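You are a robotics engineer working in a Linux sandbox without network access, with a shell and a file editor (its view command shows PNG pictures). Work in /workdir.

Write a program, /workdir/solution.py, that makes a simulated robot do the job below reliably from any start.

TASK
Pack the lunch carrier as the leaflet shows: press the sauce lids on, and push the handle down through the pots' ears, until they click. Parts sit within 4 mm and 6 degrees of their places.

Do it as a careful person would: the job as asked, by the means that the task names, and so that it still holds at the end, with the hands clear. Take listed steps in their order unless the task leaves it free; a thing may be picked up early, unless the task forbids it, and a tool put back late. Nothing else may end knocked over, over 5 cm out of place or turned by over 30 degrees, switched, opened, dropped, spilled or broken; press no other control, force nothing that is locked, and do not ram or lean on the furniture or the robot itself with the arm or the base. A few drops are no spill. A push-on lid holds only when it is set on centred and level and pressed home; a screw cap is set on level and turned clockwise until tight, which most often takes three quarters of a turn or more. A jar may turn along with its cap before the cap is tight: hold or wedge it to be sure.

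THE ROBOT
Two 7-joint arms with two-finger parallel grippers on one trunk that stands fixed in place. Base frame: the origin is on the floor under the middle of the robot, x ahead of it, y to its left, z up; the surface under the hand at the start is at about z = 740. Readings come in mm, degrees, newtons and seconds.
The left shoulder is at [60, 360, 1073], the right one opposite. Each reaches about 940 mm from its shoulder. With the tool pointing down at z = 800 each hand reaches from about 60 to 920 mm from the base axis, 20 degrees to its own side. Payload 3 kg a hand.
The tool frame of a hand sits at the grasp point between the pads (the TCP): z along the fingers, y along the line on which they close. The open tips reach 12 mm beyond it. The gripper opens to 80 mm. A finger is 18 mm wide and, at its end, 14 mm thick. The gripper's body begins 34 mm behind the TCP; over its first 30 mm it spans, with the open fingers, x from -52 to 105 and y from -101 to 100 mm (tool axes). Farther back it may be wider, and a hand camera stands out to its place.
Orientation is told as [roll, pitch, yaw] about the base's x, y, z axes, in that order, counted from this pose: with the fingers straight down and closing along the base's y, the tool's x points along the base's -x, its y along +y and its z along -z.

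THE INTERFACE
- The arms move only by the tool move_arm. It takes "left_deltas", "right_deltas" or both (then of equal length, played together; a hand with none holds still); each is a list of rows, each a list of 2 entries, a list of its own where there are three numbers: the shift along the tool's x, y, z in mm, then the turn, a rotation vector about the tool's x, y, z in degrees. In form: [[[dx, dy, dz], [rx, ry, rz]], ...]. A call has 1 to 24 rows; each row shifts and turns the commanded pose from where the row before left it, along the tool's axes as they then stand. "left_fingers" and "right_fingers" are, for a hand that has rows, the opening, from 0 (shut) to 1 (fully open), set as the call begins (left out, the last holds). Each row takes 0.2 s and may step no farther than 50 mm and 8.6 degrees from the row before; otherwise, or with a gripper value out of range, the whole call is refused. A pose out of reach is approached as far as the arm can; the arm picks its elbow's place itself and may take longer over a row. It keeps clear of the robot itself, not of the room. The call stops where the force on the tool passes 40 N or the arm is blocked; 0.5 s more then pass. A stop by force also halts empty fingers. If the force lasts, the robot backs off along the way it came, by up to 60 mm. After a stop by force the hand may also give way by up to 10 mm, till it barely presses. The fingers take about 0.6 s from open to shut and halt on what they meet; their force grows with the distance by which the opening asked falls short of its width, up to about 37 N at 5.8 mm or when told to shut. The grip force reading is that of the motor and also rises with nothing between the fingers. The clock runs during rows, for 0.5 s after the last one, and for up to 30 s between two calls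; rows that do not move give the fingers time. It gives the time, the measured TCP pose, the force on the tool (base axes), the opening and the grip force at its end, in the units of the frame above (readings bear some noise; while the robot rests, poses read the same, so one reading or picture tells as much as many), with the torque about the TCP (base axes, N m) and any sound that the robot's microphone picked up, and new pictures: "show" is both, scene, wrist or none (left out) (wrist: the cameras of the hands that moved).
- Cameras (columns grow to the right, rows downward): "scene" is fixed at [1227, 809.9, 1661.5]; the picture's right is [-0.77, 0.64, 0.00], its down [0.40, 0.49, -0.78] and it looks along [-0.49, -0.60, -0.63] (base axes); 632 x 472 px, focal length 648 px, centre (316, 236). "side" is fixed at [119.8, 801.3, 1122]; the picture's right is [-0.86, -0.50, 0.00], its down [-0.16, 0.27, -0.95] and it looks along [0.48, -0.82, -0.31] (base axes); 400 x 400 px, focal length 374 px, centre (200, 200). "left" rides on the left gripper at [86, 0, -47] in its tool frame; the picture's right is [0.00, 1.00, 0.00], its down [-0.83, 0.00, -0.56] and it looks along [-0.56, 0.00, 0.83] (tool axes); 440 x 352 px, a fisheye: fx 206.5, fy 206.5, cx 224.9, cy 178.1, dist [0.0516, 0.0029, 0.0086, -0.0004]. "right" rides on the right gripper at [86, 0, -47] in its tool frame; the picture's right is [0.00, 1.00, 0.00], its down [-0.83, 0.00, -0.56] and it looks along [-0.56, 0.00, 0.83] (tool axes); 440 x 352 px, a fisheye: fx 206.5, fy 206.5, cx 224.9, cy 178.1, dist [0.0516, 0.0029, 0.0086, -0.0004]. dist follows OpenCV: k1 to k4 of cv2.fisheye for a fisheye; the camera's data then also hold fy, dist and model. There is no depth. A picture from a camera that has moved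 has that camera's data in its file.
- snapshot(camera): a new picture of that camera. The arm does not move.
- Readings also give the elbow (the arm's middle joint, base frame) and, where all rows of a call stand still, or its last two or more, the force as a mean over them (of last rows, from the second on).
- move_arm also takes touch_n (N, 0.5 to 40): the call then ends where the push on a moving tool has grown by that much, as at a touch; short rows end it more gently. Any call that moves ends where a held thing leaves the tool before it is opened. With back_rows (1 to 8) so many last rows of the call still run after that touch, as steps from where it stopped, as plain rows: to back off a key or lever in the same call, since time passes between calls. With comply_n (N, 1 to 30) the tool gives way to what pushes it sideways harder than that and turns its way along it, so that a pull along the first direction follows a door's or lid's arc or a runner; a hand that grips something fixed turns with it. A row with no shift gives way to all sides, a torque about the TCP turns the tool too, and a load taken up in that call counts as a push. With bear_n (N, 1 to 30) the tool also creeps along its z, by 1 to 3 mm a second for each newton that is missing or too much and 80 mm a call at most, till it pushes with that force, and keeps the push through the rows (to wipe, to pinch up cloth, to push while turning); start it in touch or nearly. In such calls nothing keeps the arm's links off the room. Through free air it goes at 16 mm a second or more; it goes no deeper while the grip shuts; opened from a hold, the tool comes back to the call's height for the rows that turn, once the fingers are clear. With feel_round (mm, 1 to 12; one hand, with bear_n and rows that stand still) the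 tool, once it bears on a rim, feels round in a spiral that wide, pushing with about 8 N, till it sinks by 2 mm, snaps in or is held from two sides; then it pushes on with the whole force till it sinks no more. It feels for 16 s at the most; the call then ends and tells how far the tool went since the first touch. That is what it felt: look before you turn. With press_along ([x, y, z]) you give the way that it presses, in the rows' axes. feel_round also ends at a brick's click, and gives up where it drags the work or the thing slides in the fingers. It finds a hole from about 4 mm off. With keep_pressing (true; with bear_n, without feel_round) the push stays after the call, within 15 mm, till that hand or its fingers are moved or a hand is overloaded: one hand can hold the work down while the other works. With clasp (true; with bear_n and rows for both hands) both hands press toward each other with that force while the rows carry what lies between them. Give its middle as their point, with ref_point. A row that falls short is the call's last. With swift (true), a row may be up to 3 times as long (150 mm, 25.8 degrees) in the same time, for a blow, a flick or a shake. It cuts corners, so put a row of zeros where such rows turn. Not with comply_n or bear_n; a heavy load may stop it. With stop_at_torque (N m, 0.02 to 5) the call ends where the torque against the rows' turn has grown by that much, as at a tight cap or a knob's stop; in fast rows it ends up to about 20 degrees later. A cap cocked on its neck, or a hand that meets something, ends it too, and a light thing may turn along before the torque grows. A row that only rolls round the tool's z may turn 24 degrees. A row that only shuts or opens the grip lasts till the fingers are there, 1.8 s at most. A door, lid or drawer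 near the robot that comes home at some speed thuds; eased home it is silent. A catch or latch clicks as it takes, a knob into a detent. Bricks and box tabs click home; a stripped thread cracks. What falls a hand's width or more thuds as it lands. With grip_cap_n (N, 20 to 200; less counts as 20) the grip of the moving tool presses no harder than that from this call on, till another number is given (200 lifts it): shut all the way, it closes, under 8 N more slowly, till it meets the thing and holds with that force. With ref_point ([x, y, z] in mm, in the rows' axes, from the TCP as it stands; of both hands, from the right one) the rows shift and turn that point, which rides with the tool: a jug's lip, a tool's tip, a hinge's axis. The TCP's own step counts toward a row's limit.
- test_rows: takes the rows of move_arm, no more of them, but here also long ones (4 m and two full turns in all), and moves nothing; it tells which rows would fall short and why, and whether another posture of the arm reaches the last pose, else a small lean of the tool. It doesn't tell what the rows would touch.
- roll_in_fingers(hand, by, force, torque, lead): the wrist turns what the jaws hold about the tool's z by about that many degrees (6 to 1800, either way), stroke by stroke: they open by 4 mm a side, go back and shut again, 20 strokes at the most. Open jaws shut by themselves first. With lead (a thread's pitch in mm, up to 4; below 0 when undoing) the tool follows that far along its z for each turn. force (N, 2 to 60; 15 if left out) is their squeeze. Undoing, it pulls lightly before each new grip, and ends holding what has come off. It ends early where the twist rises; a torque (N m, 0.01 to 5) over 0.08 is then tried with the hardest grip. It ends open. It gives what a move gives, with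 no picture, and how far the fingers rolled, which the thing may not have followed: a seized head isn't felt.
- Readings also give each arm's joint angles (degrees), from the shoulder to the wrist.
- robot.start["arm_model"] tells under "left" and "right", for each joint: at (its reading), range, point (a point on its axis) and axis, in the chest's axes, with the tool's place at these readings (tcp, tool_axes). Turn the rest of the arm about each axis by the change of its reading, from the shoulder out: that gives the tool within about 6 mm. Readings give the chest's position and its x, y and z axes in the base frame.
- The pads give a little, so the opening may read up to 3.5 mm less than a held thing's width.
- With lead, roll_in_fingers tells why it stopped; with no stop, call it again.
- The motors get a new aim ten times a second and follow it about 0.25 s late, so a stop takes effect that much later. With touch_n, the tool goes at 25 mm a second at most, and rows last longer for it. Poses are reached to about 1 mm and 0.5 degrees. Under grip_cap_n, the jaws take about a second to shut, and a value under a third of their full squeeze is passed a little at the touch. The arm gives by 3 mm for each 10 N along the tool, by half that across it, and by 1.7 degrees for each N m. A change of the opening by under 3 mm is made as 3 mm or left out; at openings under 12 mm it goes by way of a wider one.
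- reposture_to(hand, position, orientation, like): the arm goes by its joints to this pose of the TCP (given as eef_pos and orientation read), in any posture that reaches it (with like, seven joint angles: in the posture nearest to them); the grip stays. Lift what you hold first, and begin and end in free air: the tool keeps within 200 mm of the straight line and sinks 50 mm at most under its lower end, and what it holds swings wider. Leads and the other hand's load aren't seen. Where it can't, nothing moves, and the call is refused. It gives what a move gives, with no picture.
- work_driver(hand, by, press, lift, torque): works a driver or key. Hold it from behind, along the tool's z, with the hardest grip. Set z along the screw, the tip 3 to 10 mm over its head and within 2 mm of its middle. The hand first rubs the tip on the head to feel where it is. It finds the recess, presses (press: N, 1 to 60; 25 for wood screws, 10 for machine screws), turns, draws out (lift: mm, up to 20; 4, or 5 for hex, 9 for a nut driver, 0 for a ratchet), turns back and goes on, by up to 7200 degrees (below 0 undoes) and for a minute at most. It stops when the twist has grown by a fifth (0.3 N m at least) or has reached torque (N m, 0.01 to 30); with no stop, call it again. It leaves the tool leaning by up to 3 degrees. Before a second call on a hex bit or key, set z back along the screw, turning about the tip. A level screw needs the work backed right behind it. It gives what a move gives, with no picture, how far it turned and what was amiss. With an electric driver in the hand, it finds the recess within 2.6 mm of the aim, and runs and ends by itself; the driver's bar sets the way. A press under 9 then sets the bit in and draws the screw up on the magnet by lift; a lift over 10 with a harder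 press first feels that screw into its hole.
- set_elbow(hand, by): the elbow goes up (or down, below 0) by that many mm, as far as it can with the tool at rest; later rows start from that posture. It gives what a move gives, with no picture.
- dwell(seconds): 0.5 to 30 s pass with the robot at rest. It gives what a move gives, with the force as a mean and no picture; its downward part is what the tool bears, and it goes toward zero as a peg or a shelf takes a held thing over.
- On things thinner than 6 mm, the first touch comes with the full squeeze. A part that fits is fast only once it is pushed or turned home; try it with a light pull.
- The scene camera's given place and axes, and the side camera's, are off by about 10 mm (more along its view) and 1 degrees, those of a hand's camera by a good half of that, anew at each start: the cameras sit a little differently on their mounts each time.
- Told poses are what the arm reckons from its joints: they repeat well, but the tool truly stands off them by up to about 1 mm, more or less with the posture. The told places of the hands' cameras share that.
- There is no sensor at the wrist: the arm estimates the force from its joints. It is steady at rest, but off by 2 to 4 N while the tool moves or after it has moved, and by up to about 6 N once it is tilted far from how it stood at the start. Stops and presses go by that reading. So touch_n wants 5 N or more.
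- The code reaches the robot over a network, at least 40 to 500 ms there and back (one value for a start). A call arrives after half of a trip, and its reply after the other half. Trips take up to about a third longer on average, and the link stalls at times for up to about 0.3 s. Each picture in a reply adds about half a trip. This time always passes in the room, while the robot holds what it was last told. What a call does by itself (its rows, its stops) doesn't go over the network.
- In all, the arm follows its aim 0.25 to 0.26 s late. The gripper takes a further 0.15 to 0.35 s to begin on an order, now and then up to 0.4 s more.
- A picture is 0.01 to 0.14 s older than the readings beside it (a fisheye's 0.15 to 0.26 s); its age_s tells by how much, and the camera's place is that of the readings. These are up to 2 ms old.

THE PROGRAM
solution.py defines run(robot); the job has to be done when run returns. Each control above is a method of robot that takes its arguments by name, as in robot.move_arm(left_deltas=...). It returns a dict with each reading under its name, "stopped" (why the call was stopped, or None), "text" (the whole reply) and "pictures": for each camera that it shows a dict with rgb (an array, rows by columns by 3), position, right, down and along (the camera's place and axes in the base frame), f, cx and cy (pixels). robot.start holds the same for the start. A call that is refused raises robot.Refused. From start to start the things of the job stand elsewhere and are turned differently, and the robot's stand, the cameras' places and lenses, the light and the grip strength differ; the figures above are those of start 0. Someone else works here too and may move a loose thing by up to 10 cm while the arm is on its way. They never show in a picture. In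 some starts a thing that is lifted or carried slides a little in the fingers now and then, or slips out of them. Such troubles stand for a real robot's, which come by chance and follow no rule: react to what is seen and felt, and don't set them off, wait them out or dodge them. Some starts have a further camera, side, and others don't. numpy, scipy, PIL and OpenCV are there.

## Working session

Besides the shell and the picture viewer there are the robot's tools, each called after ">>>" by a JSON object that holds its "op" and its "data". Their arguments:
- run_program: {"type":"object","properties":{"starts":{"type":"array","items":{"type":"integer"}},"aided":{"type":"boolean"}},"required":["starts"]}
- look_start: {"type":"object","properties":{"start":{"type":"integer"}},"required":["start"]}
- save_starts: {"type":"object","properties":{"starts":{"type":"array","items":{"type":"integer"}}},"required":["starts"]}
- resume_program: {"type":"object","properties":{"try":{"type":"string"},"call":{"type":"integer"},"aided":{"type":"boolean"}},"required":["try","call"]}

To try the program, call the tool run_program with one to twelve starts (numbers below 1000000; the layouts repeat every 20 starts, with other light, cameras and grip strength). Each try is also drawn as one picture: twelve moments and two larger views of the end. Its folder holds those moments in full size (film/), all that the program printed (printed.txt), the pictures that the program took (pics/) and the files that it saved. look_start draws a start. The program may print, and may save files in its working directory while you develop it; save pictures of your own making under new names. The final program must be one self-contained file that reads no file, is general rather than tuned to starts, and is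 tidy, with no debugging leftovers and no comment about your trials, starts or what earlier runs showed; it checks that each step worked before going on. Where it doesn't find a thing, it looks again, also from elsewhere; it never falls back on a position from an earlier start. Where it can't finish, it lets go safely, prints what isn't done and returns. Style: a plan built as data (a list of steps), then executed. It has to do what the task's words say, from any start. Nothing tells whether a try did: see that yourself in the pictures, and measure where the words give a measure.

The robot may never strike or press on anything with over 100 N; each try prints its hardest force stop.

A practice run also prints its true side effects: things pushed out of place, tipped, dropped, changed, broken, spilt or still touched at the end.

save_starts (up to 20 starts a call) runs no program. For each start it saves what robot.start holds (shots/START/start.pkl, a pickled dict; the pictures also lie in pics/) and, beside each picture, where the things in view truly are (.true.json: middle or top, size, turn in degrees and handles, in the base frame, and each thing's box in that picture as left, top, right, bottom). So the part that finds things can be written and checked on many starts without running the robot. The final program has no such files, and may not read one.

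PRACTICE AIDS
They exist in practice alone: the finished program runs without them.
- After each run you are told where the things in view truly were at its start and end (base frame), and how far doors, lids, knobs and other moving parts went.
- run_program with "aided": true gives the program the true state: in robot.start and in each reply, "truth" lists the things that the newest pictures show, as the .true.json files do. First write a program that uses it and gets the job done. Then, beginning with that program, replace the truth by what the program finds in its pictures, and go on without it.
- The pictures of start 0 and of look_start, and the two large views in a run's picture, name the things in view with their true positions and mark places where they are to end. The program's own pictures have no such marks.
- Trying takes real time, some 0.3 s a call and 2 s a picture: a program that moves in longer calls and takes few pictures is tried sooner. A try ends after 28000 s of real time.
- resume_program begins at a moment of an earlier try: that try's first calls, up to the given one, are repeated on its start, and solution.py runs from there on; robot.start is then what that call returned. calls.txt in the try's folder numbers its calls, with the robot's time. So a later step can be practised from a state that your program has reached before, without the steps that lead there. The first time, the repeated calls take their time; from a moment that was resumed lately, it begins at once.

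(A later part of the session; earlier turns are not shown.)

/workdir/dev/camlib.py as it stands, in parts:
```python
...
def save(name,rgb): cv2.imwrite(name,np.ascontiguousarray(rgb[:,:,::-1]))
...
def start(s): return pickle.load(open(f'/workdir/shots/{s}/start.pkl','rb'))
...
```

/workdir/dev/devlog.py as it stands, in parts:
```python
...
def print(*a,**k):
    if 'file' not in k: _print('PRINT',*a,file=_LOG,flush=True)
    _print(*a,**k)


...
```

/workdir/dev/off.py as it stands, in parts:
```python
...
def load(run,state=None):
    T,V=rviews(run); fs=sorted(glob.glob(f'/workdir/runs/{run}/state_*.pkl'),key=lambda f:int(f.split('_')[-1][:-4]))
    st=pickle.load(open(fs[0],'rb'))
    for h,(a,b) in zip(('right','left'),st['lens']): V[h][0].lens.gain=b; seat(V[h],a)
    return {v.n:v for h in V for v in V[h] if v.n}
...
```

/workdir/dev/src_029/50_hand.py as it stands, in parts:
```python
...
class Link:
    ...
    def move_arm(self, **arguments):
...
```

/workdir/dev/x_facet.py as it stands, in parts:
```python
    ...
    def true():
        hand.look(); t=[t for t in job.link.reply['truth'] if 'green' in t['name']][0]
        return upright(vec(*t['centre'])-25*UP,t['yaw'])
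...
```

```bash
cd /workdir; ls runs/030_start1002/pics | grep png | tr '\n' ' '; ls runs/030_start1002/film; sed -n 400,537p runs/030_start1002/calls.txt | awk '{printf "%s:%s ", $1,$2}'; cat dev/mk.sh; cat dev/devlog.py; cat dev/lg.sh
```

```text
000_left.png 000_right.png 000_scene.png 000_side.png 003_right.png 006_right.png 009_right.png 012_right.png 014_right.png 017_right.png 019_right.png 022_right.png 024_right.png 028_left.png 031_left.png 033_left.png 036_left.png 038_left.png 041_left.png 044_left.png 046_left.png 049_left.png 053_right.png 056_right.png 063_right.png 072_right.png 075_right.png 077_right.png 085_right.png 093_right.png 096_right.png 098_right.png 105_right.png 113_right.png 117_right.png 120_right.png 130_right.png 132_right.png 135_right.png 138_left.png 140_left.png 143_left.png 146_right.png 149_right.png 151_right.png 153_right.png 166_right.png 168_right.png 170_right.png 173_right.png 185_right.png 187_right.png 189_right.png 192_right.png 204_right.png 206_right.png 213_right.png 220_right.png 222_right.png 224_right.png 231_right.png 239_right.png 241_right.png 243_right.png 250_right.png 257_right.png 260_right.png 262_right.png 268_right.png 276_right.png 278_right.png 280_right.png 286_right.png 294_right.png 296_right.png 298_right.png 308_right.png 310_right.png 312_right.png 315_left.png 317_left.png 319_left.png 323_right.png 325_right.png 337_right.png 339_right.png 345_right.png 352_right.png 354_right.png 357_right.png 363_right.png 370_right.png 374_left.png 376_left.png 386_right.png 388_right.png 391_right.png 394_left.png 396_left.png 398_left.png 400_left.png 402_left.png 413_right.png 415_right.png 417_right.png 420_left.png 422_left.png 424_left.png 427_right.png 429_right.png 432_right.png 434_right.png 437_left.png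 439_left.png 441_left.png 443_left.png 445_left.png 452_left.png 459_left.png 461_left.png 463_left.png 469_left.png 477_left.png 479_left.png 481_left.png 487_left.png 494_left.png 503_left.png 505_left.png 516_left.png 518_left.png 524_left.png 532_left.png 548_left.png 550_left.png 557_left.png 564_left.png 567_right.png 569_right.png 575_right.png 00_0s.png
01_43s.png
02_91s.png
03_133s.png
04_188s.png
05_263s.png
06_366s.png
07_503s.png
08_698s.png
09_817s.png
10_956s.png
11_1095s.png
400:816.5 401:817.3 402:819.7 403:820.7 404:823.1 405:825.5 406:827.5 407:828.5 408:829.3 409:834.9 410:835.7 411:837.6 412:838.4 413:840.4 414:842.6 415:845.0 416:846.8 417:851.7 418:852.5 419:854.0 420:855.0 421:857.4 422:859.9 423:861.7 424:864.1 425:864.9 426:869.6 427:870.4 428:872.4 429:873.2 430:875.0 431:877.2 432:879.6 433:881.4 434:885.1 435:886.0 436:887.1 437:888.1 438:890.5 439:892.3 440:894.1 441:896.9 442:897.7 443:901.4 444:903.4 445:905.0 446:907.0 447:908.4 448:910.4 449:914.0 450:914.8 451:916.7 452:917.5 453:919.6 454:922.0 455:924.4 456:926.2 457:928.6 458:929.6 459:931.8 460:933.8 461:935.8 462:937.9 463:938.7 464:940.6 465:941.4 466:943.3 467:945.3 468:947.7 469:949.5 470:953.8 471:954.6 472:955.6 473:956.6 474:958.8 475:960.8 476:962.6 477:965.8 478:966.6 479:970.4 480:972.1 481:973.8 482:975.7 483:977.2 484:980.6 485:982.2 486:984.2 487:985.6 488:989.0 489:990.6 490:992.6 491:994.0 492:996.0 493:999.3 494:1000.1 495:1002.1 496:1002.9 497:1004.9 498:1007.1 499:1009.1 500:1010.9 501:1015.2 502:1016.0 503:1018.3 504:1019.3 505:1021.7 506:1023.7 507:1025.5 508:1028.8 509:1029.6 510:1034.7 511:1037.5 512:1038.3 513:1040.3 514:1041.1 515:1042.8 516:1045.0 517:1047.0 518:1048.8 519:1053.6 520:1054.4 521:1057.4 522:1058.4 523:1063.8 524:1066.8 525:1068.8 526:1070.8 527:1075.9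 528:1077.7 529:1078.7 530:1080.7 531:1082.3 532:1084.3 533:1085.7 534:1087.9 535:1089.9 536:1093.8 537:1094.6 #!/bin/bash
# mk.sh [extra files]: build solution.py
cd /workdir/dev; cat src/*.py "$@" > /workdir/solution.py; python3 -m py_compile /workdir/solution.py


import pickle as _pk, time as _time
_LOG=open('log.txt','w')
def log(*a):
    np.set_printoptions(precision=1,suppress=True,linewidth=200)
    print(*a,file=_LOG,flush=True)
class _Rec:
    def __init__(s,robot):
        s.robot=robot; s.start=robot.start; s.Refused=robot.Refused; s.n=0; s.f=open('replies.pkl','wb'); s.dump('start',{},s.start)
    def dump(s,name,kw,r):
        q=dict(r)
        if q.get('pictures'): q['pictures']={c:{k:v for k,v in p.items() if k!='rgb'} for c,p in q['pictures'].items()}
        _pk.dump((s.n,name,kw,q),s.f); s.f.flush()
    def __getattr__(s,name):
        def f(**o):
            s.n+=1
            try: r=getattr(s.robot,name)(**o)
            except s.Refused as e:
                log(f'   #{s.n} REFUSED',name,e); raise
            s.dump(name,o,r)
            extra=[l[:150] for l in r['text'].split('\n') if not l.startswith(('t:','chest','left_','right_')) and 'allow a turn' not in l]
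            h='left' if 'left_deltas' in o or o.get('hand')=='left' else 'right'
            if h+'_eef_pos' in r and name!='snapshot':
                log(f"   #{s.n} {h[0]} t{r['t']:.0f} n{len(o.get(h+'_deltas',[]))}",'' if name=='move_arm' else name,{k.replace(h+'_',''):(round(v,2) if isinstance(v,float) else v) for k,v in o.items() if 'deltas' not in k} or '',r[h+'_eef_pos'],r[h+'_orientation'],'F',r[h+'_force'],'g',r[h+'_finger_gap'],r[h+'_grasp_force'],*(['J',np.round(r[h+'_joint angles']).astype(int)] if abs(r[h+'_orientation'][0])+abs(r[h+'_orientation'][1])>33 else []),*extra)
            else: log(f'   #{s.n}',name,*extra)
            return r
        return f
_run=run
def run(robot):
    t=_time.process_time()
    try: _run(_Rec(robot))
    finally: log('cpu',round(_time.process_time()-t,1))


def _p(x):
    if isinstance(x,Pose):
        if x.axis[2]<-.3: a=Rotation.from_matrix(x.axes@FINGERS_DOWN).as_euler('xyz',degrees=True); return f'{np.round(x.place,1)}rpy{np.round(a)}'
        return f'{np.round(x.place,1)}y{x.yaw:.1f}t{x.tilt:.1f}'
    if isinstance(x,Thing): return x.kind.name+_p(x.pose)
    if isinstance(x,Route): return f'{x.hand.name} cost {x.cost:.0f} {_p(x.thing)} pick {_p(x.start@x.grip)} put {_p(x.end@x.grip)}'
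    return str(x)
_TR={}
def _truth(link,kind,pose):
    nm={'blue pot':'blue','yellow pot':'yellow','green pot':'green','red lid':'red','potato':'potato','corn slice':'corn','sauce cup':'chilli','sauce lid':'cup lid'}.get(kind.name,'handle')
    c=pose@(UP*{'potato':16.4,'corn slice':13,'sauce cup':14,'sauce lid':4.5,'red lid':15.5}.get(kind.name,25))
    T=[t for t in link.reply.get('truth') or [] if nm in t['name']]
    if not T: return ''
    t=min(T,key=lambda t:length(vec(*t['centre'])-c))
    return f" | true-est {np.round(vec(*t['centre'])-c,1)} tilt {t['tilt']}"+(f" yaw {wrap(t['yaw']-pose.yaw,180):.1f}" if kind.wall else '')
def _wrap(cls,name,before=None,after=None):
    f=getattr(cls,name)
    def g(s,*a,**k):
        m=before(s,*a,**k) if before else None
        if isinstance(m,str): log(m)
        r=f(s,*a,**k)
        if after: log(after(s,m,r,*a,**k))
        return r
    setattr(cls,name,g)
def _hold(s,m,r,view):
    k=s.load.kind; a=fit(k.outline,s.held,[view.at(Pose())],(.7,.7,3,0,0,0))[1]
    return f'HOLD {k.name} slide {(m.inverse@s.held).place[2]:.1f} agree {a:.2f} used {s.held is not m}'+_truth(s.link,k,s.pose@s.held)
def _check(s,m,r,t,h,p):
    g=h.pose@p; e=g.inverse@t.kind.aligned(t.pose,g); v=min(s.hands,key=lambda q:apart(q.pose.place,t.pose.place)).view
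    a=fit(t.kind.outline+list(t.kind.crown),t.pose,[v],(.1,.1,0,0,0,0),(2,))[1]
    return f'CHECK {t.kind.name} err {_p(e)} agree {a:.2f} shift {np.round(s.hands[0].lens.shift[:2],1)}'+_truth(s.link,t.kind,t.pose)
_wrap(Job,'take',lambda s,r:'TAG take '+_p(r),lambda s,m,res,r:f'TOOK {res} {_p(r.thing)}'+_truth(s.link,r.thing.kind,r.thing.pose))
_wrap(Job,'set_on',lambda s,r,h,p:'TAG set '+r.thing.kind.name)
_wrap(Job,'set_aside',lambda s,h,e:'TAG aside '+_p(e))
_wrap(Hand,'check_hold',lambda s,v:s.held,_hold)
_wrap(Job,'nudge',lambda s,r:'TAG nudge '+_p(r),lambda *a:'NUDGED')
_wrap(Job,'lower',None,lambda s,m,r,h,e,*d:f'LOWER short {r:.1f} end {_p(e)} is {_p(h.pose@h.held)}')
_wrap(Job,'work_down',lambda s,*a:s.link.robot.n,lambda s,m,r,h,e,d:f'THREAD True calls {s.link.robot.n-m} is {_p(h.pose@h.held)}')
_wrap(Job,'inspect',lambda s,t,*g:'TAG inspect '+t.kind.name,_check)
_wrap(Job,'survey',lambda s,k,*a:'TAG survey '+k.name,lambda s,m,r,k,*a:'SCENE '+' '.join(_p(t) for t in s.scene.things if not t.done))
_wrap(Job,'begin',lambda s:'TAG begin',lambda s,m,r:'SCENE '+' '.join(_p(t) for t in s.scene.things)+f' seats {[np.round(h.lens.seat,1) for h in s.hands]}')
_wrap(Hand,'press',lambda s:'TAG press',lambda s,m,r:f'PRESS {s.link.clicked} z {s.pose.place[2]:.1f}')
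_wrap(Scene,'follow_carrier',lambda s,v,**k:s.top.pose,lambda s,m,r,v,**k:f'FOLLOW {r} {_p(s.top)} moved {np.round(s.top.pose.place-m.place,1)[:2]} {s.top.pose.yaw-m.yaw:.1f} agree {fit(s.top.kind.outline,s.top.pose,clearest(v,s.top.pose.place),(.1,.1,0,0,0,0),(2,))[1]:.2f}'+_truth(_JOB[0].link,s.top.kind,s.top.pose))
_pt=potato_top
def potato_top(pose,views):
    r=_pt(pose,views); log(f'TOP tilt {angle_between(r,UP):.0f} toward {bearing(r):.0f}'+_truth(_JOB[0].link,POTATO,pose)); return r
_wrap(Job,'rolling_route',None,lambda s,m,r,t:f'ROLL {angle_between(t.top,UP):.0f} -> {angle_between(r.end.axes@t.top,UP):.0f} '+_p(r))
_JOB=[]
_wrap(Job,'__init__',lambda s,r:_JOB.append(s))
def _limit(s,*a):
    if s.link.reply['t']>1900: raise Unfinished('dev time limit')
_wrap(Job,'pack_one',_limit); _wrap(Job,'survey',_limit)
_print=print
def print(*a,**k):
    if 'file' not in k: _print('PRINT',*a,file=_LOG,flush=True)
    _print(*a,**k)


def _save(s,*a):
    st=dict(lens=[(h.lens.seat,h.lens.gain) for h in s.hands],shift=s.hands[0].lens.shift,things=[(t.kind.name,t.pose.place,t.pose.axes,t.packed,t.done) for t in s.scene.things],
            blocks=[(b.top.place,b.top.axes) for b in (s.scene.board,s.scene.leaflet)])
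    _pk.dump(st,open(f'state_{s.link.robot.n}.pkl','wb')); return f'STATE {s.link.robot.n}'
_wrap(Job,'pack_one',_save)
def _resume(path):
    def begin(s):
        st=_pk.load(open(path,'rb')); K={k.name:k for k in KINDS}
        for h,(a,b) in zip(s.hands,st['lens']): h.lens.seat,h.lens.gain,h.lens.shift=a,b,st.get('shift',np.zeros(3)).copy()
        s.scene=Scene(Pose(),Pose())
        s.scene.board.top,s.scene.leaflet.top=(Pose(*b) for b in st['blocks'])
        s.scene.things=[Thing(K[n],Pose(p,a),*k) for n,p,a,*k in st['things']]
    Job.begin=begin
#!/bin/bash
# lg.sh run start : condensed log
grep -v '^   #' /workdir/runs/$1_start$2/log.txt | grep -v 'THREAD True calls [34] \|STATE\|TAG set\|TAG inspect\|SCENE\|FOLLOW True' | sed 's/  */ /g' | cut -c1-${3:-150}
```

```bash
cd /workdir; cat dev/src/40_scene.py
```

```text
# ---------------------------------------------------------------- finding things

class Chart:
    """Several views, laid over each other on level planes round a place."""

    CELL = 3.0

    def __init__(self, views, middle=(660, -150), half=(300, 720)):
        x, y = (np.arange(m - h, m + h, self.CELL) for m, h in zip(middle, half))
        self.grid = np.stack([*np.meshgrid(x, y, indexing="ij"), np.zeros((len(x), len(y)))], -1)
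        self.views, self.planes = views, {}
        self.area = Block(Pose((*middle[:2], 0)), half)

    def share(self, test, z):
        """How well each cell at height z passes a colour test; clear views count most."""
        if z not in self.planes:
            points = self.grid + z * UP
            weights = [view.sees(points) * view.clarity(points) ** 4 for view in self.views]
            self.planes[z] = [view.colours(points) for view in self.views], weights / (sum(weights) + 1e-4)
        return sum(test(rgb) * weight for rgb, weight in zip(*self.planes[z])).astype(np.float32)

    def spots(self, patch, floor=BOARD, hidden=()):
        """Level poses at which the chart shows a patch, the likeliest first; none under `hidden`."""
        share, reach = self.share(patch.test, floor + patch.height), patch.radius + length(vec(*patch.half))
        steps = np.arange(-((reach + 24) // self.CELL), (reach + 24) // self.CELL + 1) * self.CELL
        cells, scores = np.stack(np.broadcast_arrays(steps[:, None], steps, 0.0), -1), []
        for yaw in patch.yaws:
            out = Block(upright((0, 0, 0), yaw), patch.half, patch.radius).beside(cells)
            inside, around = (out > -24) & (out < 0), (out > patch.radius / 6) & (out < 21)
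            scores.append(cv2.filter2D(share, -1, inside / inside.sum() - around / around.sum(),
                                       borderType=cv2.BORDER_CONSTANT))
        scores = np.array(scores)
        for block in hidden:
            scores[:, block.distance(self.grid + (floor + 2) * UP) < 0] = 0
        while scores.max() > 0.28:
            k, i, j = np.unravel_index(scores.argmax(), scores.shape)
            scores[:, length(self.grid - self.grid[i, j]) < 1.7 * reach] = 0
            yield upright(self.grid[i, j] + floor * UP, patch.yaws[k])


def clearest(views, place):
    """Those views that show a place best."""
    clear = {view: view.clarity(place) * (1 if view.sees(place, margin=6) else 0.1) for view in views}
    return [view for view in sorted(clear, key=clear.get)[-4:] if clear[view] >= 0.55 * max(clear.values())]


def in_view(kind, pose, views):
    """The share of a part that at least one of the views shows."""
    points = pose @ np.concatenate([sweep.corners.mean(1) for sweep in kind.outline])
    return np.any([view.sees(points) for view in views], 0).mean()


def measure(kind, guess, views, spread, yaw_within=5):
    """Fits a part to the views; gives its pose and their agreement with it."""
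    pose, agreed = fit(kind.outline, guess, views, spread)
    if yaw_within and kind.ridges is not None:
        pose = fit_yaw(kind.ridges, pose, views, yaw_within)
    return pose, agreed


def potato_top(pose, views):
    """The way a potato's top points: straight up, unless its marks match much better another way."""
    ways = globe(137.5 * np.arange(700), np.degrees(np.arcsin(np.linspace(1, -0.999, 700))))
    longitude, latitude, size, strength = MARKS.T
    skins = np.stack([np.exp((ways @ globe(longitude + yaw, latitude).T - 1) / np.radians(size) ** 2) @ strength
                      for yaw in range(0, 360, 5)], 1)
    lies = np.array([swing(UP, way).T for way in ways])
    points, tan, weight = (pose @ CORE).place + ways * (19.2, 19.2, 17) @ lies, 0, 1e-9
    for view in views:
        facing = (unit(view.camera.place - points) * (ways @ lies)).sum(-1)
        seen = np.clip(facing - 0.35, 0, 0.35) * view.sees(points) / length(view.camera.place - pose.place)
        tan, weight = tan - seen * hue(view.colours(points))[..., 1], weight + seen
    tan, weight = tan / weight, weight / weight.sum(1, keepdims=True)
    tan -= (weight * tan).sum(1, keepdims=True)
    spread = (weight * tan ** 2).sum(1, keepdims=True) * (weight @ skins ** 2 - (weight @ skins) ** 2)
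    match = ((weight * tan) @ skins / np.sqrt(spread + 1e-9)).max(1)
    return ways[match.argmax()] if match.max() > max(0.75, match[:4].max() + 0.1) else UP


def wall_share(kind, place, views):
    """How much of a pot's outer wall, where the views face it, has the colour of this kind."""
    outward = heading(np.arange(0, 360, 6))
    points, seen = place + 65 * outward + 22 * UP, [np.zeros(5)]
    for view in views:
        faced = view.sees(points) & ((unit(view.camera.place - points) * outward).sum(-1) > 0.3)
        seen.append(kind.wall(view.colours(points))[faced])
    return np.concatenate(seen).mean()


def rough_pots(views):
    """Where the pots stand, roughly, by a camera whose seat is not yet known."""
    fits = [fit(BLUE_POT.outline, spot, clearest(views, spot.place), (15, 15, 25, 0, 0, 0), (16, 10, 6, 4))
            for spot in itertools.islice(Chart(views).spots(BLUE_POT.patch), 8)]
    return [pose.at_height(BOARD) for pose, agreed in sorted(fits, key=lambda f: -f[1])[:len(POTS)] if agreed > 0.3]


def calibrate(lens, views):
    """Finds how a camera truly sits on its hand, from the pots' rims seen from many sides."""
    pots = rough_pots(views)
    change = np.zeros(6 + 2 * len(pots))

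    def apply(x):
        lens.seat = x[:6]
        for view in views:
            view.reseat()
        return [pose.shifted((*shift, 0)) for pose, shift in zip(pots, x[6:].reshape(-1, 2))]

    def misfits(x):
        return np.concatenate([e.misfit(pose) for group, pose in zip(edges, apply(x)) for e in group])

    if not pots:
        return False
    for reach in (16, 10, 6, 4, 3, 2):
        edges = [[Edges(view, sweep, pose, reach) for view in views for sweep in BLUE_POT.outline]
                 for pose in apply(change)]
        change = solve(misfits, change, np.repeat((10, 1, 20), (3, 3, len(change) - 6)), max(0.5, reach / 5))
    return max(agreement(group, pose) for group, pose in zip(edges, apply(change))) > SURE


class Scene:
    """What is known of the work place: the board, the leaflet and every part seen so far."""

    def __init__(self, board, leaflet_foot):
        self.board = Block(board, BOARD_PATCH.half)
        self.leaflet = Block(leaflet_foot @ Pose((-25, 0, 0), turn((0, -55, 0))) @ Pose((150, 0, 0)), (160, 230))
        self.things = []

    def all(self, kind):
        return [thing for thing in self.things if thing.kind is kind]

    @property
    def top(self):
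        """The pot or lid that is uppermost on the carrier."""
        return max((t for t in self.things if t.packed and t.kind in TIERS), key=lambda t: t.pose.place[2])

    def blocks(self, but=None):
        """All that a hand must keep off; fingertips may come close to the board and the table."""
        ground = [replace(self.board, top=self.board.top.shifted(-3 * UP)), Block(Pose((0, 0, TABLE - 3)), (3e3, 3e3))]
        return [*ground, self.leaflet, *(block for thing in self.things if thing is not but for block in thing.blocks)]

    def rests(self, kind, spot):
        """The ways in which a part may lie at a spot, each with how far its pose may be off."""
        if kind is HANDLE:
            spot = spot.at_height(BOARD + 8)
            return [(spot.turned(side) @ Pose(axes=LYING), (10, 0, 10, 0, 5, 0)) for side in (0, 180)]
        out, steps = self.board.beside(spot.place), 4 * np.eye(3)
        rests = [(spot.at_height(z), (8, 8, 0.5, 0.3, 0.3, 0))
                 for z, possible in ((BOARD, out < 8), (TABLE, out > kind.foot - 8)) if possible]
        if kind.foot and -20 < out < kind.foot + 8:
            outward = unit(self.board.beside(spot.place + steps) - self.board.beside(spot.place - steps))
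            tilt = np.arctan2(BOARD - TABLE, kind.foot + max(out - 0.3 * kind.patch.height, -3))
            place = spot.at_height(TABLE).place + np.sin(tilt) * (kind.foot * UP - kind.patch.height * outward)
            rests.append((Pose(place, turn(np.cross(UP, outward) * np.degrees(tilt))), (8, 8, 2, 6, 6, 0)))
        return rests

    def examine(self, kind, spot, views):
        """The best fit of a part that lies at a spot on the board or the table; a level one is favoured."""
        fits = [measure(kind, guess, views, spread, 90 if kind.wall else 0) for guess, spread in self.rests(kind, spot)]
        return max(fits, key=lambda f: f[1] - 0.04 * (abs(wrap(f[0].tilt, 90)) > 0.5))

    def sightings(self, kind, chart, clarity):
        """The poses of the loose parts of a kind that a chart shows with some clarity, the surest first."""
        covers = [t for t in self.things if t.kind in TIERS and t.kind is not kind and (t.packed or not kind.wall)]
        hidden = [self.leaflet] + [Block(thing.pose.shifted(50 * UP), radius=66) for thing in covers]
        fits = [self.examine(kind, spot, clearest(chart.views, spot.place))
                for spot in itertools.islice(chart.spots(kind.patch, hidden=hidden), kind.count + 3)
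                if not kind.wall or wall_share(kind, spot.place, chart.views) > 0.15
                or any(apart(spot.place, thing.pose.place) < 15 for thing in self.all(kind))]
        poses = []
        for pose, agreed in sorted(fits, key=lambda f: -f[1]):
            new = all(apart(pose.place, other.place) > kind.radius for other in poses)
            real = agreed > kind.sure and self.leaflet.distance(pose.place) > 0
            clear = max(view.clarity(pose.place) for view in chart.views) > clarity
            if new and real and clear and in_view(kind, pose, chart.views) > 0.5:
                poses.append(pose)
        return poses

    def notice(self, chart, clarity=0.2):
        """Brings the loose parts in and near a chart up to date; gives those that it shows."""
        seen = []
        for kind in KINDS:
            loose = [t for t in self.all(kind) if not t.packed and chart.area.beside(t.pose.place) < 100]
            unknown = kind.count - len(self.all(kind))
            poses = self.sightings(kind, chart, clarity)[:len(loose) + unknown] if loose or unknown else []
            loose += [Thing(kind, Pose()) for _ in range(len(poses) - len(loose))]
            gaps = np.array([[apart(pose.place, thing.pose.place) ** 0.5 for thing in loose] for pose in poses])
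            for i, j in zip(*linear_sum_assignment(gaps.reshape(len(poses), len(loose)))):
                loose[j].pose = poses[i]
                seen.append(loose[j])
            self.things += [thing for thing in seen if thing not in self.things]
        return seen

    def strays(self, kind, views):
        """The parts that lie in or on the carrier's top without having been found in their places."""
        top = self.top.pose.place
        done = [Block(thing.pose.shifted(50 * UP), radius=kind.radius) for thing in self.all(kind) if thing.done]
        for spot in Chart(views, top, (120, 120)).spots(kind.patch, top[2] + np.mean(kind.perches), done):
            fits = [fit(kind.outline + list(kind.crown), spot.turned(90).at_height(top[2] + z), views, kind.play)
                    for z in kind.perches]
            pose, agreed = max(fits, key=lambda f: f[1])
            if agreed > SURE and apart(pose.place, top) < 60:
                yield Thing(kind, fit_yaw(kind.ridges, pose, views, 90) if kind.wall else pose, packed=True)

    def shift_carrier(self, change):
        for thing in self.things:
            if thing.packed:
                thing.pose = change @ thing.pose

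    def follow_carrier(self, views, turning=True):
        """Measures the carrier by its top, looking round if it has moved; tells if it was found."""
        top, floor = self.top, self.top.pose.place[2]
        others = [Block(t.pose.shifted(200 * UP), radius=50) for t in self.things if t.kind.wall and not t.packed]
        spots = Chart(views, top.pose.place, (160, 160)).spots(top.kind.patch, floor, others)
        for guess in itertools.chain([top.pose], itertools.islice(spots, 3)):
            pose, agreed = fit(top.kind.outline, guess, clearest(views, guess.place), (8, 8, 0, 0, 0, 0))
            if agreed > SURE:
                within, most = (4, 1) if apart(pose.place, top.pose.place) < 3 else (90, 90)
                self.shift_carrier(Pose(pose.at_height(floor).place - top.pose.place))
                pot = top if top.kind.wall else self.all(GREEN_POT)[0]
                level = upright(pot.pose.place, pot.pose.yaw)
                turned = level.inverse @ fit_yaw(pot.kind.ridges if pot is top else EARS, level, views, within)
                self.shift_carrier(level.turned(turning * np.clip(turned.yaw, -most, most)) @ level.inverse)
                return True
        return False

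    def free_places(self, thing):
        """Poses on the board at which a part can be set down, with room all round."""
        if thing.kind is HANDLE:
            return [thing.pose]
        xs, ys = (np.arange(-half, half, 25) for half in vec(*self.board.half) - max(thing.kind.foot, 25) - 15)
        places = self.board.top @ vec(*itertools.product(xs, ys, [0]))
        room = np.min([block.distance(places + 4 * UP) for block in self.blocks(thing)[2:]], 0) - thing.kind.radius
        return [Pose(place) for place in places[room > min(45, room.max() - 10)]]
```

```bash
cd /workdir; python3 - <<'E'
from PIL import Image, ImageDraw
names=['477_left','487_left','494_left','503_left','505_left','516_left','518_left','524_left','532_left','548_left','550_left','557_left']
W=Image.new('RGB',(440*4,352*3))
for i,n in enumerate(names):
    im=Image.open(f'runs/030_start1002/pics/{n}.png').convert('RGB'); ImageDraw.Draw(im).text((5,5),n,fill=(255,255,0)); W.paste(im,(440*(i%4),352*(i//4)))
W.save('v/a.png')
E
tail -3 runs/030_start1002/calls.txt; ls runs/030_start1002/pics | tail -22 | tr '\n' ' '
```

```text
535 1089.9 s move_arm
536 1093.8 s move_arm
537 1094.6 s move_arm
516_left.json 516_left.png 518_left.json 518_left.png 524_left.json 524_left.png 532_left.json 532_left.png 548_left.json 548_left.png 550_left.json 550_left.png 557_left.json 557_left.png 564_left.json 564_left.png 567_right.json 567_right.png 569_right.json 569_right.png 575_right.json 575_right.png 
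```

View /workdir/v/a.png

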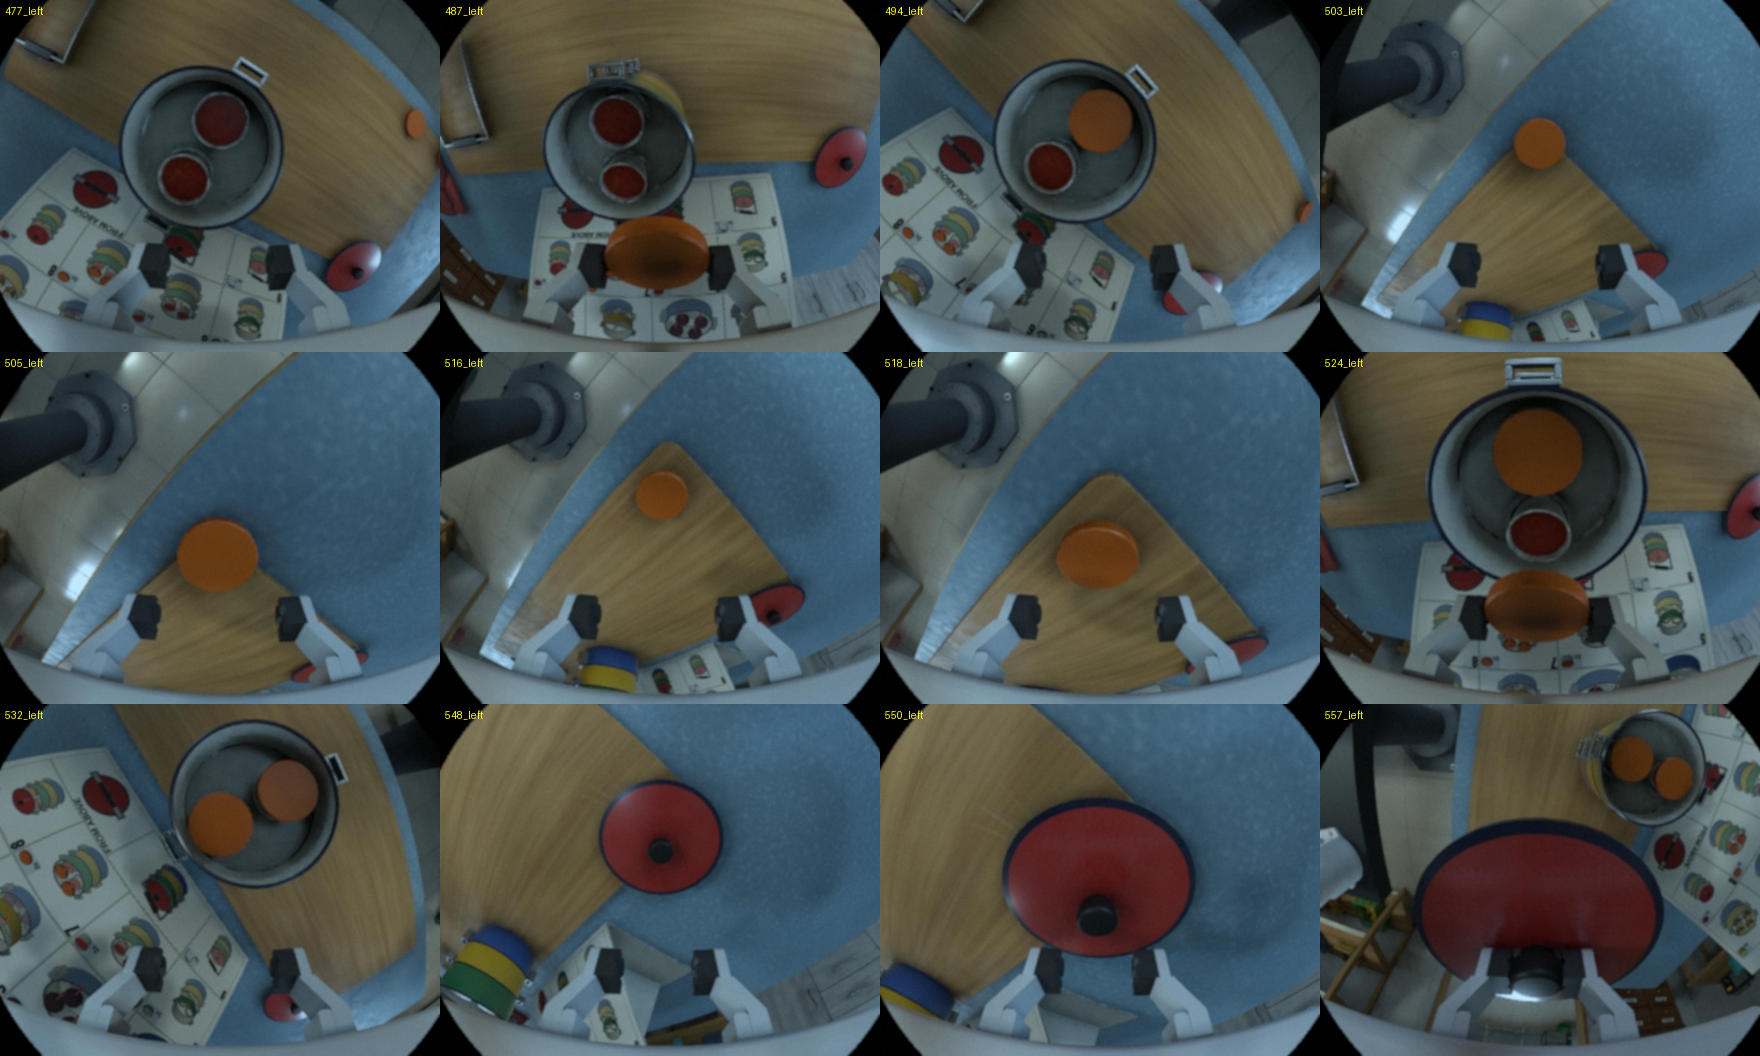

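```bash
cd /workdir; cat runs/030_start1002/pics/575_right.json | cut -c1-600; echo; cat runs/030_start1002/pics/494_left.json | cut -c1-600; for s in 1000 1001 1003 1004 1011; do echo $s $(tail -1 runs/030_start$s/calls.txt) $(ls runs/030_start$s/pics | tail -1) $(ls runs/030_start$s/film | tail -1); done; awk '{print $4}' runs/030_start1002/calls.txt | sort | uniq -c
```

```text
{"position": [601.3, -134.2, 1029.2], "right": [-0.9988, 0.0487, -0.001], "down": [0.0397, 0.8255, 0.5629], "along": [0.0283, 0.5623, -0.8265], "f": 206.5, "cx": 224.9, "cy": 178.1, "fy": 206.5, "dist": [0.0516, 0.0029, 0.0086, -0.0004], "model": "fisheye", "age_s": 0.188}

{"position": [648.3, -41.0, 1038.5], "right": [-0.7072, 0.707, -0.0008], "down": [0.6786, 0.6791, 0.2799], "along": [0.1984, 0.1974, -0.96], "f": 206.5, "cx": 224.9, "cy": 178.1, "fy": 206.5, "dist": [0.0516, 0.0029, 0.0086, -0.0004], "model": "fisheye", "age_s": 0.205}
1000 425 825.1 s move_arm 456_right.png 11_825s.png
1001 467 983.9 s move_arm 503_right.png 11_984s.png
1003 337 689.1 s move_arm 367_right.png 11_689s.png
1004 359 754.2 s move_arm 390_right.png 11_754s.png
1011 1546 3065.6 s move_arm 998_right.png 11_3066s.png
    537 move_arm
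```

View /workdir/runs/030_start1002/film.png

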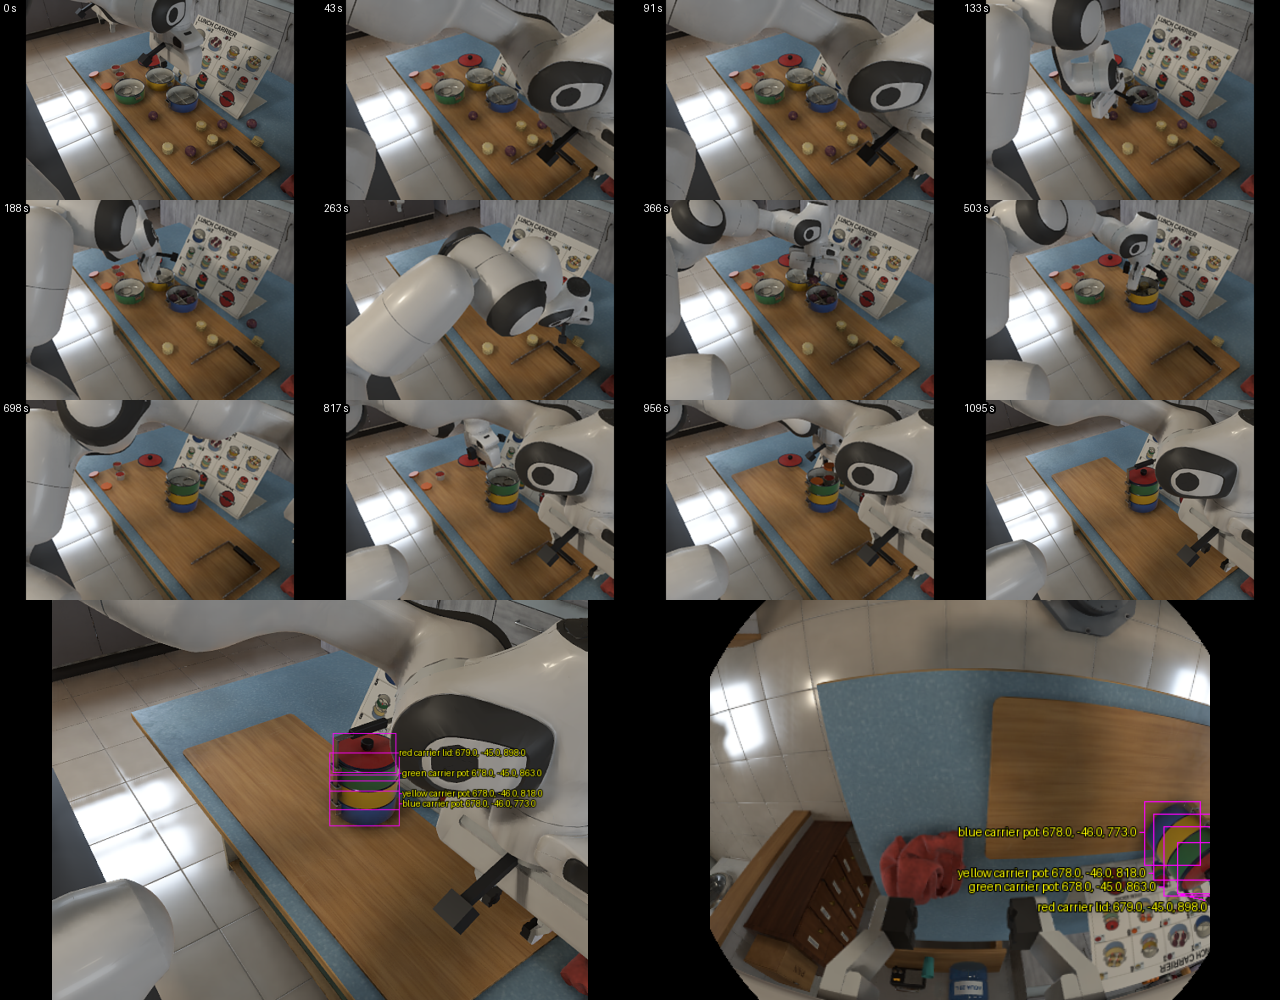

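```bash
cd /workdir; tail -1 runs/029_start900/calls.txt; grep '^   #' runs/029_start900/log.txt | tail -1 | cut -c1-100; ls runs/029_start900/pics | tail -1; grep -n "show" runs/029_start900/log.txt | head -12 | cut -c1-60;  ls runs/029_start900/pics | grep png | head -18 | tr '\n' ' '; grep -h -A7 "TAG press" runs/029_start900/log.txt | cut -c1-220 | head -30
```

```text
410 792.9 s move_arm
   #410 l t793 n1   [479.6, 519.8, 1040.2] [0.0, 0.1, 0.1] F [-2.6, -0.1, 1.5] g 28.7 0.0
441_right.png
4:   #3 r t5 n1  {'show': 'wrist'} [619.9, -139.8, 1010.1] [
6:   #5 r t8 n1  {'show': 'wrist'} [619.9, -359.9, 1010.1] [
8:   #7 r t11 n1  {'show': 'wrist'} [619.8, -579.8, 1009.7] 
10:   #9 r t17 n1  {'show': 'wrist'} [593.8, 114.9, 955.9] [
12:   #11 r t21 n1  {'show': 'wrist'} [642.2, 68.1, 944.4] [
14:   #13 r t24 n1  {'show': 'wrist'} [566.5, 0.1, 941.5] [2
16:   #15 r t27 n1  {'show': 'wrist'} [511.7, 68.5, 949.6] [
18:   #17 r t31 n1  {'show': 'wrist'} [602.1, 17.8, 956.3] [
20:   #19 r t35 n1  {'show': 'wrist'} [661.8, 33.4, 956.4] [
23:   #22 l t46 n1  {'show': 'wrist'} [620.1, -19.9, 1009.7]
25:   #24 l t49 n1  {'show': 'wrist'} [620.2, 180.0, 1009.4]
27:   #26 l t52 n1  {'show': 'wrist'} [619.4, 379.9, 1009.7]
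000_left.png 000_right.png 000_scene.png 000_side.png 003_right.png 006_right.png 009_right.png 012_right.png 014_right.png 017_right.png 019_right.png 022_right.png 024_right.png 028_left.png 031_left.png 033_left.png 036_left.png 038_left.png TAG press
   #337 l t645 n5  {'bear_n': 6} [642.0, -77.5, 891.2] [0.0, -0.2, -90.1] F [-0.4, -0.4, 4.6] g 0.0 0.1
   #338 l t646 n7  {'bear_n': 24} [641.5, -77.5, 886.4] [0.4, -0.3, -90.1] F [-4.2, 2.0, 23.0] g 0.0 0.2 heard: snap
   #339 l t648 n4  {'bear_n': 6} [642.0, -77.3, 886.9] [0.0, -0.2, -90.1] F [-1.0, -0.5, 5.6] g 0.0 0.2
PRESS True z 886.9
   #340 l t650 n7   [642.2, -77.1, 935.1] [0.0, -0.1, -90.1] F [-0.8, 0.1, 2.0] g 0.0 0.1
STATE 340
TAG take left cost 34 sauce lid[450.1 247.8 747.9]y-0.0t0.0 pick [450.1 247.8 760.7]rpy[  0.   0. -45.] put [640.7 -19.7 880.3]rpy[ -0.   0. -90.]
--
TAG press
   #360 l t687 n5  {'bear_n': 6} [639.9, -20.3, 888.4] [-0.1, -0.1, -89.8] F [-2.1, -0.1, 1.8] g 0.0 6.0
   #361 l t689 n7  {'bear_n': 24} [640.3, -20.0, 886.3] [0.5, -0.3, -89.7] F [-2.5, 4.1, 24.5] g 0.0 5.7 heard: snap
   #362 l t690 n4  {'bear_n': 6} [640.2, -20.0, 886.7] [0.1, -0.1, -89.7] F [1.2, 0.2, 6.0] g 0.0 5.7
PRESS True z 886.7
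   #363 l t692 n7   [640.0, -19.4, 934.7] [-0.1, -0.1, -89.7] F [0.0, -1.8, 1.0] g 0.0 5.9
STATE 363
TAG take left cost 9 red lid[725.9 352.9 747.8]y0.0t0.0 pick [725.9 352.9 773.8]rpy[ -0.   0. -45.] put [641.5 -49.1 909. ]rpy[ -0.   0. -75.]
--
TAG press
   #404 r t780 n5  {'bear_n': 6} [639.4, -52.4, 946.7] [0.1, 0.0, 52.7] F [0.1, -2.0, 5.0] g 14.2 33.1
   #405 r t782 n7  {'bear_n': 24} [640.0, -50.9, 945.4] [-0.1, -0.5, 52.7] F [1.2, 0.6, 25.0] g 14.2 33.0 heard: snap
   #406 r t784 n4  {'bear_n': 6} [639.8, -50.9, 945.5] [-0.1, -0.5, 52.7] F [4.0, 0.7, 7.0] g 14.2 33.1
PRESS True z 945.5
   #407 r t786 n5  {'fingers': 0.5} [639.9, -50.8, 945.5] [-0.1, -0.4, 52.7] F [0.4, -1.1, 0.9] g 40.1 0.1
   #408 r t788 n8   [638.0, -53.5, 1002.4] [0.3, 0.1, 52.7] F [-0.4, -0.5, 2.5] g 40.1 0.0
PRINT The lunch carrier is packed.
```

```bash
cd /workdir; ls runs | awk -F_start '{ if ($2%20==2) print }' | tr '\n' ' '; cat dev/x_fin.py; ls shots | head -30 | tr '\n' ' '; python3 - <<'E'
import json,glob
for s in (0,1,2,3):
    f=sorted(glob.glob(f'shots/{s}/pics/*scene*.true.json'))
    if not f: continue
    d=json.load(open(f[0]))
    T=d if isinstance(d,list) else d.get('things',d)
    for t in T:
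        if 'lid' in t['name'] or 'chilli' in t['name']: print(s,{k:v for k,v in t.items() if k!='box'})
E
```

```text
006_start22 015_start102 017_start202 022_start302 023_start402 024_start402 025_start502 027_start702 028_start802 030_start1002 # x_fin.py runs : last true place of each packed thing against its holder (aided runs)
import sys,glob,numpy as np,pickle,collections
S=collections.defaultdict(list)
Z={'blue':773,'yellow':818,'green':863,'red':898,'boiled':770,'corn':811,'chilli':857}
for run in sorted(sum((glob.glob(f'/workdir/runs/{a}*') for a in sys.argv[1:]),[])):
    f=open(run+'/replies.pkl','rb'); R=[]
    while True:
        try: R.append(pickle.load(f))
        except EOFError: break
    P={};E={}
    for n,name,kw,r in R:
        T=[(t['name'].split()[0],t) for t in r.get('truth') or []]
        T=[(k,t) for k,t in T if k in Z and abs(t['centre'][2]-Z[k])<2.5]
        for k,t in T:
            if k in('blue','yellow','green','red'): P[k]=t
        for k,t in T:
            par={'boiled':'blue','corn':'yellow','chilli':'green','yellow':'blue','green':'blue','red':'blue'}.get(k)
            if par in P:
                a=np.radians(P[par]['yaw']); M=np.array([[np.cos(a),np.sin(a)],[-np.sin(a),np.cos(a)]])
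                q=M@(np.array(t['centre'][:2])-P[par]['centre'][:2])
                if np.linalg.norm(q)>60: continue
                g=np.sign(q)*{'boiled':(27,27),'corn':(27,27),'chilli':(30,0)}.get(k,(0,0))
                E[(k,*g)]=np.linalg.norm(q-g)
    for k,e in E.items():
        S[k[0]].append(e)
        if e>3.1: print(run[-12:],k[0],round(e,1))
for k,v in S.items(): v=np.array(v); print(k,len(v),'rms %.2f'%np.sqrt((v**2).mean()),'>2.5: %d >3: %d >3.5: %d max %.1f'%((v>2.5).sum(),(v>3).sum(),(v>3.5).sum(),v.max()))
0 1 10 11 12 13 14 15 16 17 18 19 2 3 4 5 6 7 8 9 0 {'name': 'red carrier lid', 'centre': [727.0, 352.0, 763.0], 'size': [132.0, 132.0, 31.0], 'yaw': 135.0, 'tilt': 0, 'foot_top_z': [748.0, 779.0]}
0 {'name': 'chilli sauce cup', 'centre': [560.0, 335.0, 762.0], 'size': [46.0, 46.0, 28.0], 'yaw': -90.0, 'tilt': 0, 'foot_top_z': [748.0, 776.0]}
0 {'name': 'chilli sauce cup', 'centre': [560.0, 260.0, 762.0], 'size': [46.0, 46.0, 28.0], 'yaw': -90.0, 'tilt': 0, 'foot_top_z': [748.0, 776.0]}
0 {'name': 'sauce cup lid', 'centre': [492.0, 397.0, 749.0], 'size': [51.0, 51.0, 9.0], 'yaw': 92.0, 'tilt': 10, 'foot_top_z': [740.0, 758.0]}
0 {'name': 'sauce cup lid', 'centre': [449.0, 247.0, 752.0], 'size': [51.0, 51.0, 9.0], 'yaw': -78.0, 'tilt': 0, 'foot_top_z': [748.0, 757.0]}
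1 {'name': 'red carrier lid', 'centre': [751.0, 260.0, 763.0], 'size': [132.0, 132.0, 31.0], 'yaw': 180.0, 'tilt': 0, 'foot_top_z': [748.0, 779.0]}
1 {'name': 'chilli sauce cup', 'centre': [526.0, 343.0, 759.0], 'size': [46.0, 46.0, 28.0], 'yaw': -164.0, 'tilt': 15, 'foot_top_z': [738.0, 780.0]}
1 {'name': 'chilli sauce cup', 'centre': [560.0, 210.0, 762.0], 'size': [46.0, 46.0, 28.0], 'yaw': -90.0, 'tilt': 0, 'foot_top_z': [748.0, 776.0]}
1 {'name': 'sauce cup lid', 'centre': [447.0, 331.0, 749.0], 'size': [51.0, 51.0, 9.0], 'yaw': -49.0, 'tilt': 11, 'foot_top_z': [740.0, 759.0]}
1 {'name': 'sauce cup lid', 'centre': [629.0, 331.0, 752.0], 'size': [51.0, 51.0, 9.0], 'yaw': 11.0, 'tilt': 17, 'foot_top_z': [739.0, 765.0]}
2 {'name': 'red carrier lid', 'centre': [752.0, 321.0, 763.0], 'size': [132.0, 132.0, 31.0], 'yaw': 107.0, 'tilt': 0, 'foot_top_z': [748.0, 779.0]}
2 {'name': 'chilli sauce cup', 'centre': [560.0, 334.0, 762.0], 'size': [46.0, 46.0, 28.0], 'yaw': -90.0, 'tilt': 0, 'foot_top_z': [748.0, 776.0]}
2 {'name': 'chilli sauce cup', 'centre': [549.0, 268.0, 762.0], 'size': [46.0, 46.0, 28.0], 'yaw': 86.0, 'tilt': 0, 'foot_top_z': [748.0, 776.0]}
2 {'name': 'sauce cup lid', 'centre': [456.0, 371.0, 751.0], 'size': [51.0, 51.0, 9.0], 'yaw': 2.0, 'tilt': 14, 'foot_top_z': [738.0, 764.0]}
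2 {'name': 'sauce cup lid', 'centre': [464.0, 242.0, 752.0], 'size': [51.0, 51.0, 9.0], 'yaw': -178.0, 'tilt': 0, 'foot_top_z': [748.0, 757.0]}
3 {'name': 'red carrier lid', 'centre': [748.0, 314.0, 763.0], 'size': [132.0, 132.0, 31.0], 'yaw': 178.0, 'tilt': 0, 'foot_top_z': [748.0, 779.0]}
3 {'name': 'chilli sauce cup', 'centre': [458.0, 344.0, 758.0], 'size': [46.0, 46.0, 28.0], 'yaw': 43.0, 'tilt': 14, 'foot_top_z': [737.0, 780.0]}
3 {'name': 'chilli sauce cup', 'centre': [556.0, 272.0, 762.0], 'size': [46.0, 46.0, 28.0], 'yaw': -28.0, 'tilt': 0, 'foot_top_z': [748.0, 776.0]}
3 {'name': 'sauce cup lid', 'centre': [521.0, 103.0, 752.0], 'size': [51.0, 51.0, 9.0], 'yaw': 145.0, 'tilt': 0, 'foot_top_z': [748.0, 757.0]}
3 {'name': 'sauce cup lid', 'centre': [485.0, 210.0, 752.0], 'size': [51.0, 51.0, 9.0], 'yaw': -90.0, 'tilt': 0, 'foot_top_z': [748.0, 757.0]}
```

```bash
cd /workdir; cp solution.py dev/final_030.py; cat > solution.py <<'E'
import numpy as np
def show(r):
    print(r['t'], r['left_eef_pos'], r['left_orientation'], r['left_force'], r['left_finger_gap'], r.get('heard'), r.get('stopped'))
    for t in r.get('truth') or []:
        if 'cup' in t['name'] or 'green' in t['name']: print('  ', {k: v for k, v in t.items() if k in ('name','centre','tilt','yaw','foot_top_z')})
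def run(robot):
    print(robot.start.get('text'))
    show(robot.start)
    Z=[[0,0,0],[0,0,0]]
    show(robot.move_arm(left_deltas=[[[0,0,-10],[0,0,0]]]*8+[Z]*2, show='both'))
    show(robot.move_arm(left_deltas=[[[-10,0,-10],[0,0,0]]]*4+[Z]*2, show='wrist'))
E
sed -n 478,493p runs/030_start1002/calls.txt | tr '\n' ';'
```

```text
478 966.6 s move_arm;479 970.4 s move_arm;480 972.1 s move_arm;481 973.8 s move_arm;482 975.7 s move_arm;483 977.2 s move_arm;484 980.6 s move_arm;485 982.2 s move_arm;486 984.2 s move_arm;487 985.6 s move_arm;488 989.0 s move_arm;489 990.6 s move_arm;490 992.6 s move_arm;491 994.0 s move_arm;492 996.0 s move_arm;493 999.3 s move_arm;
```

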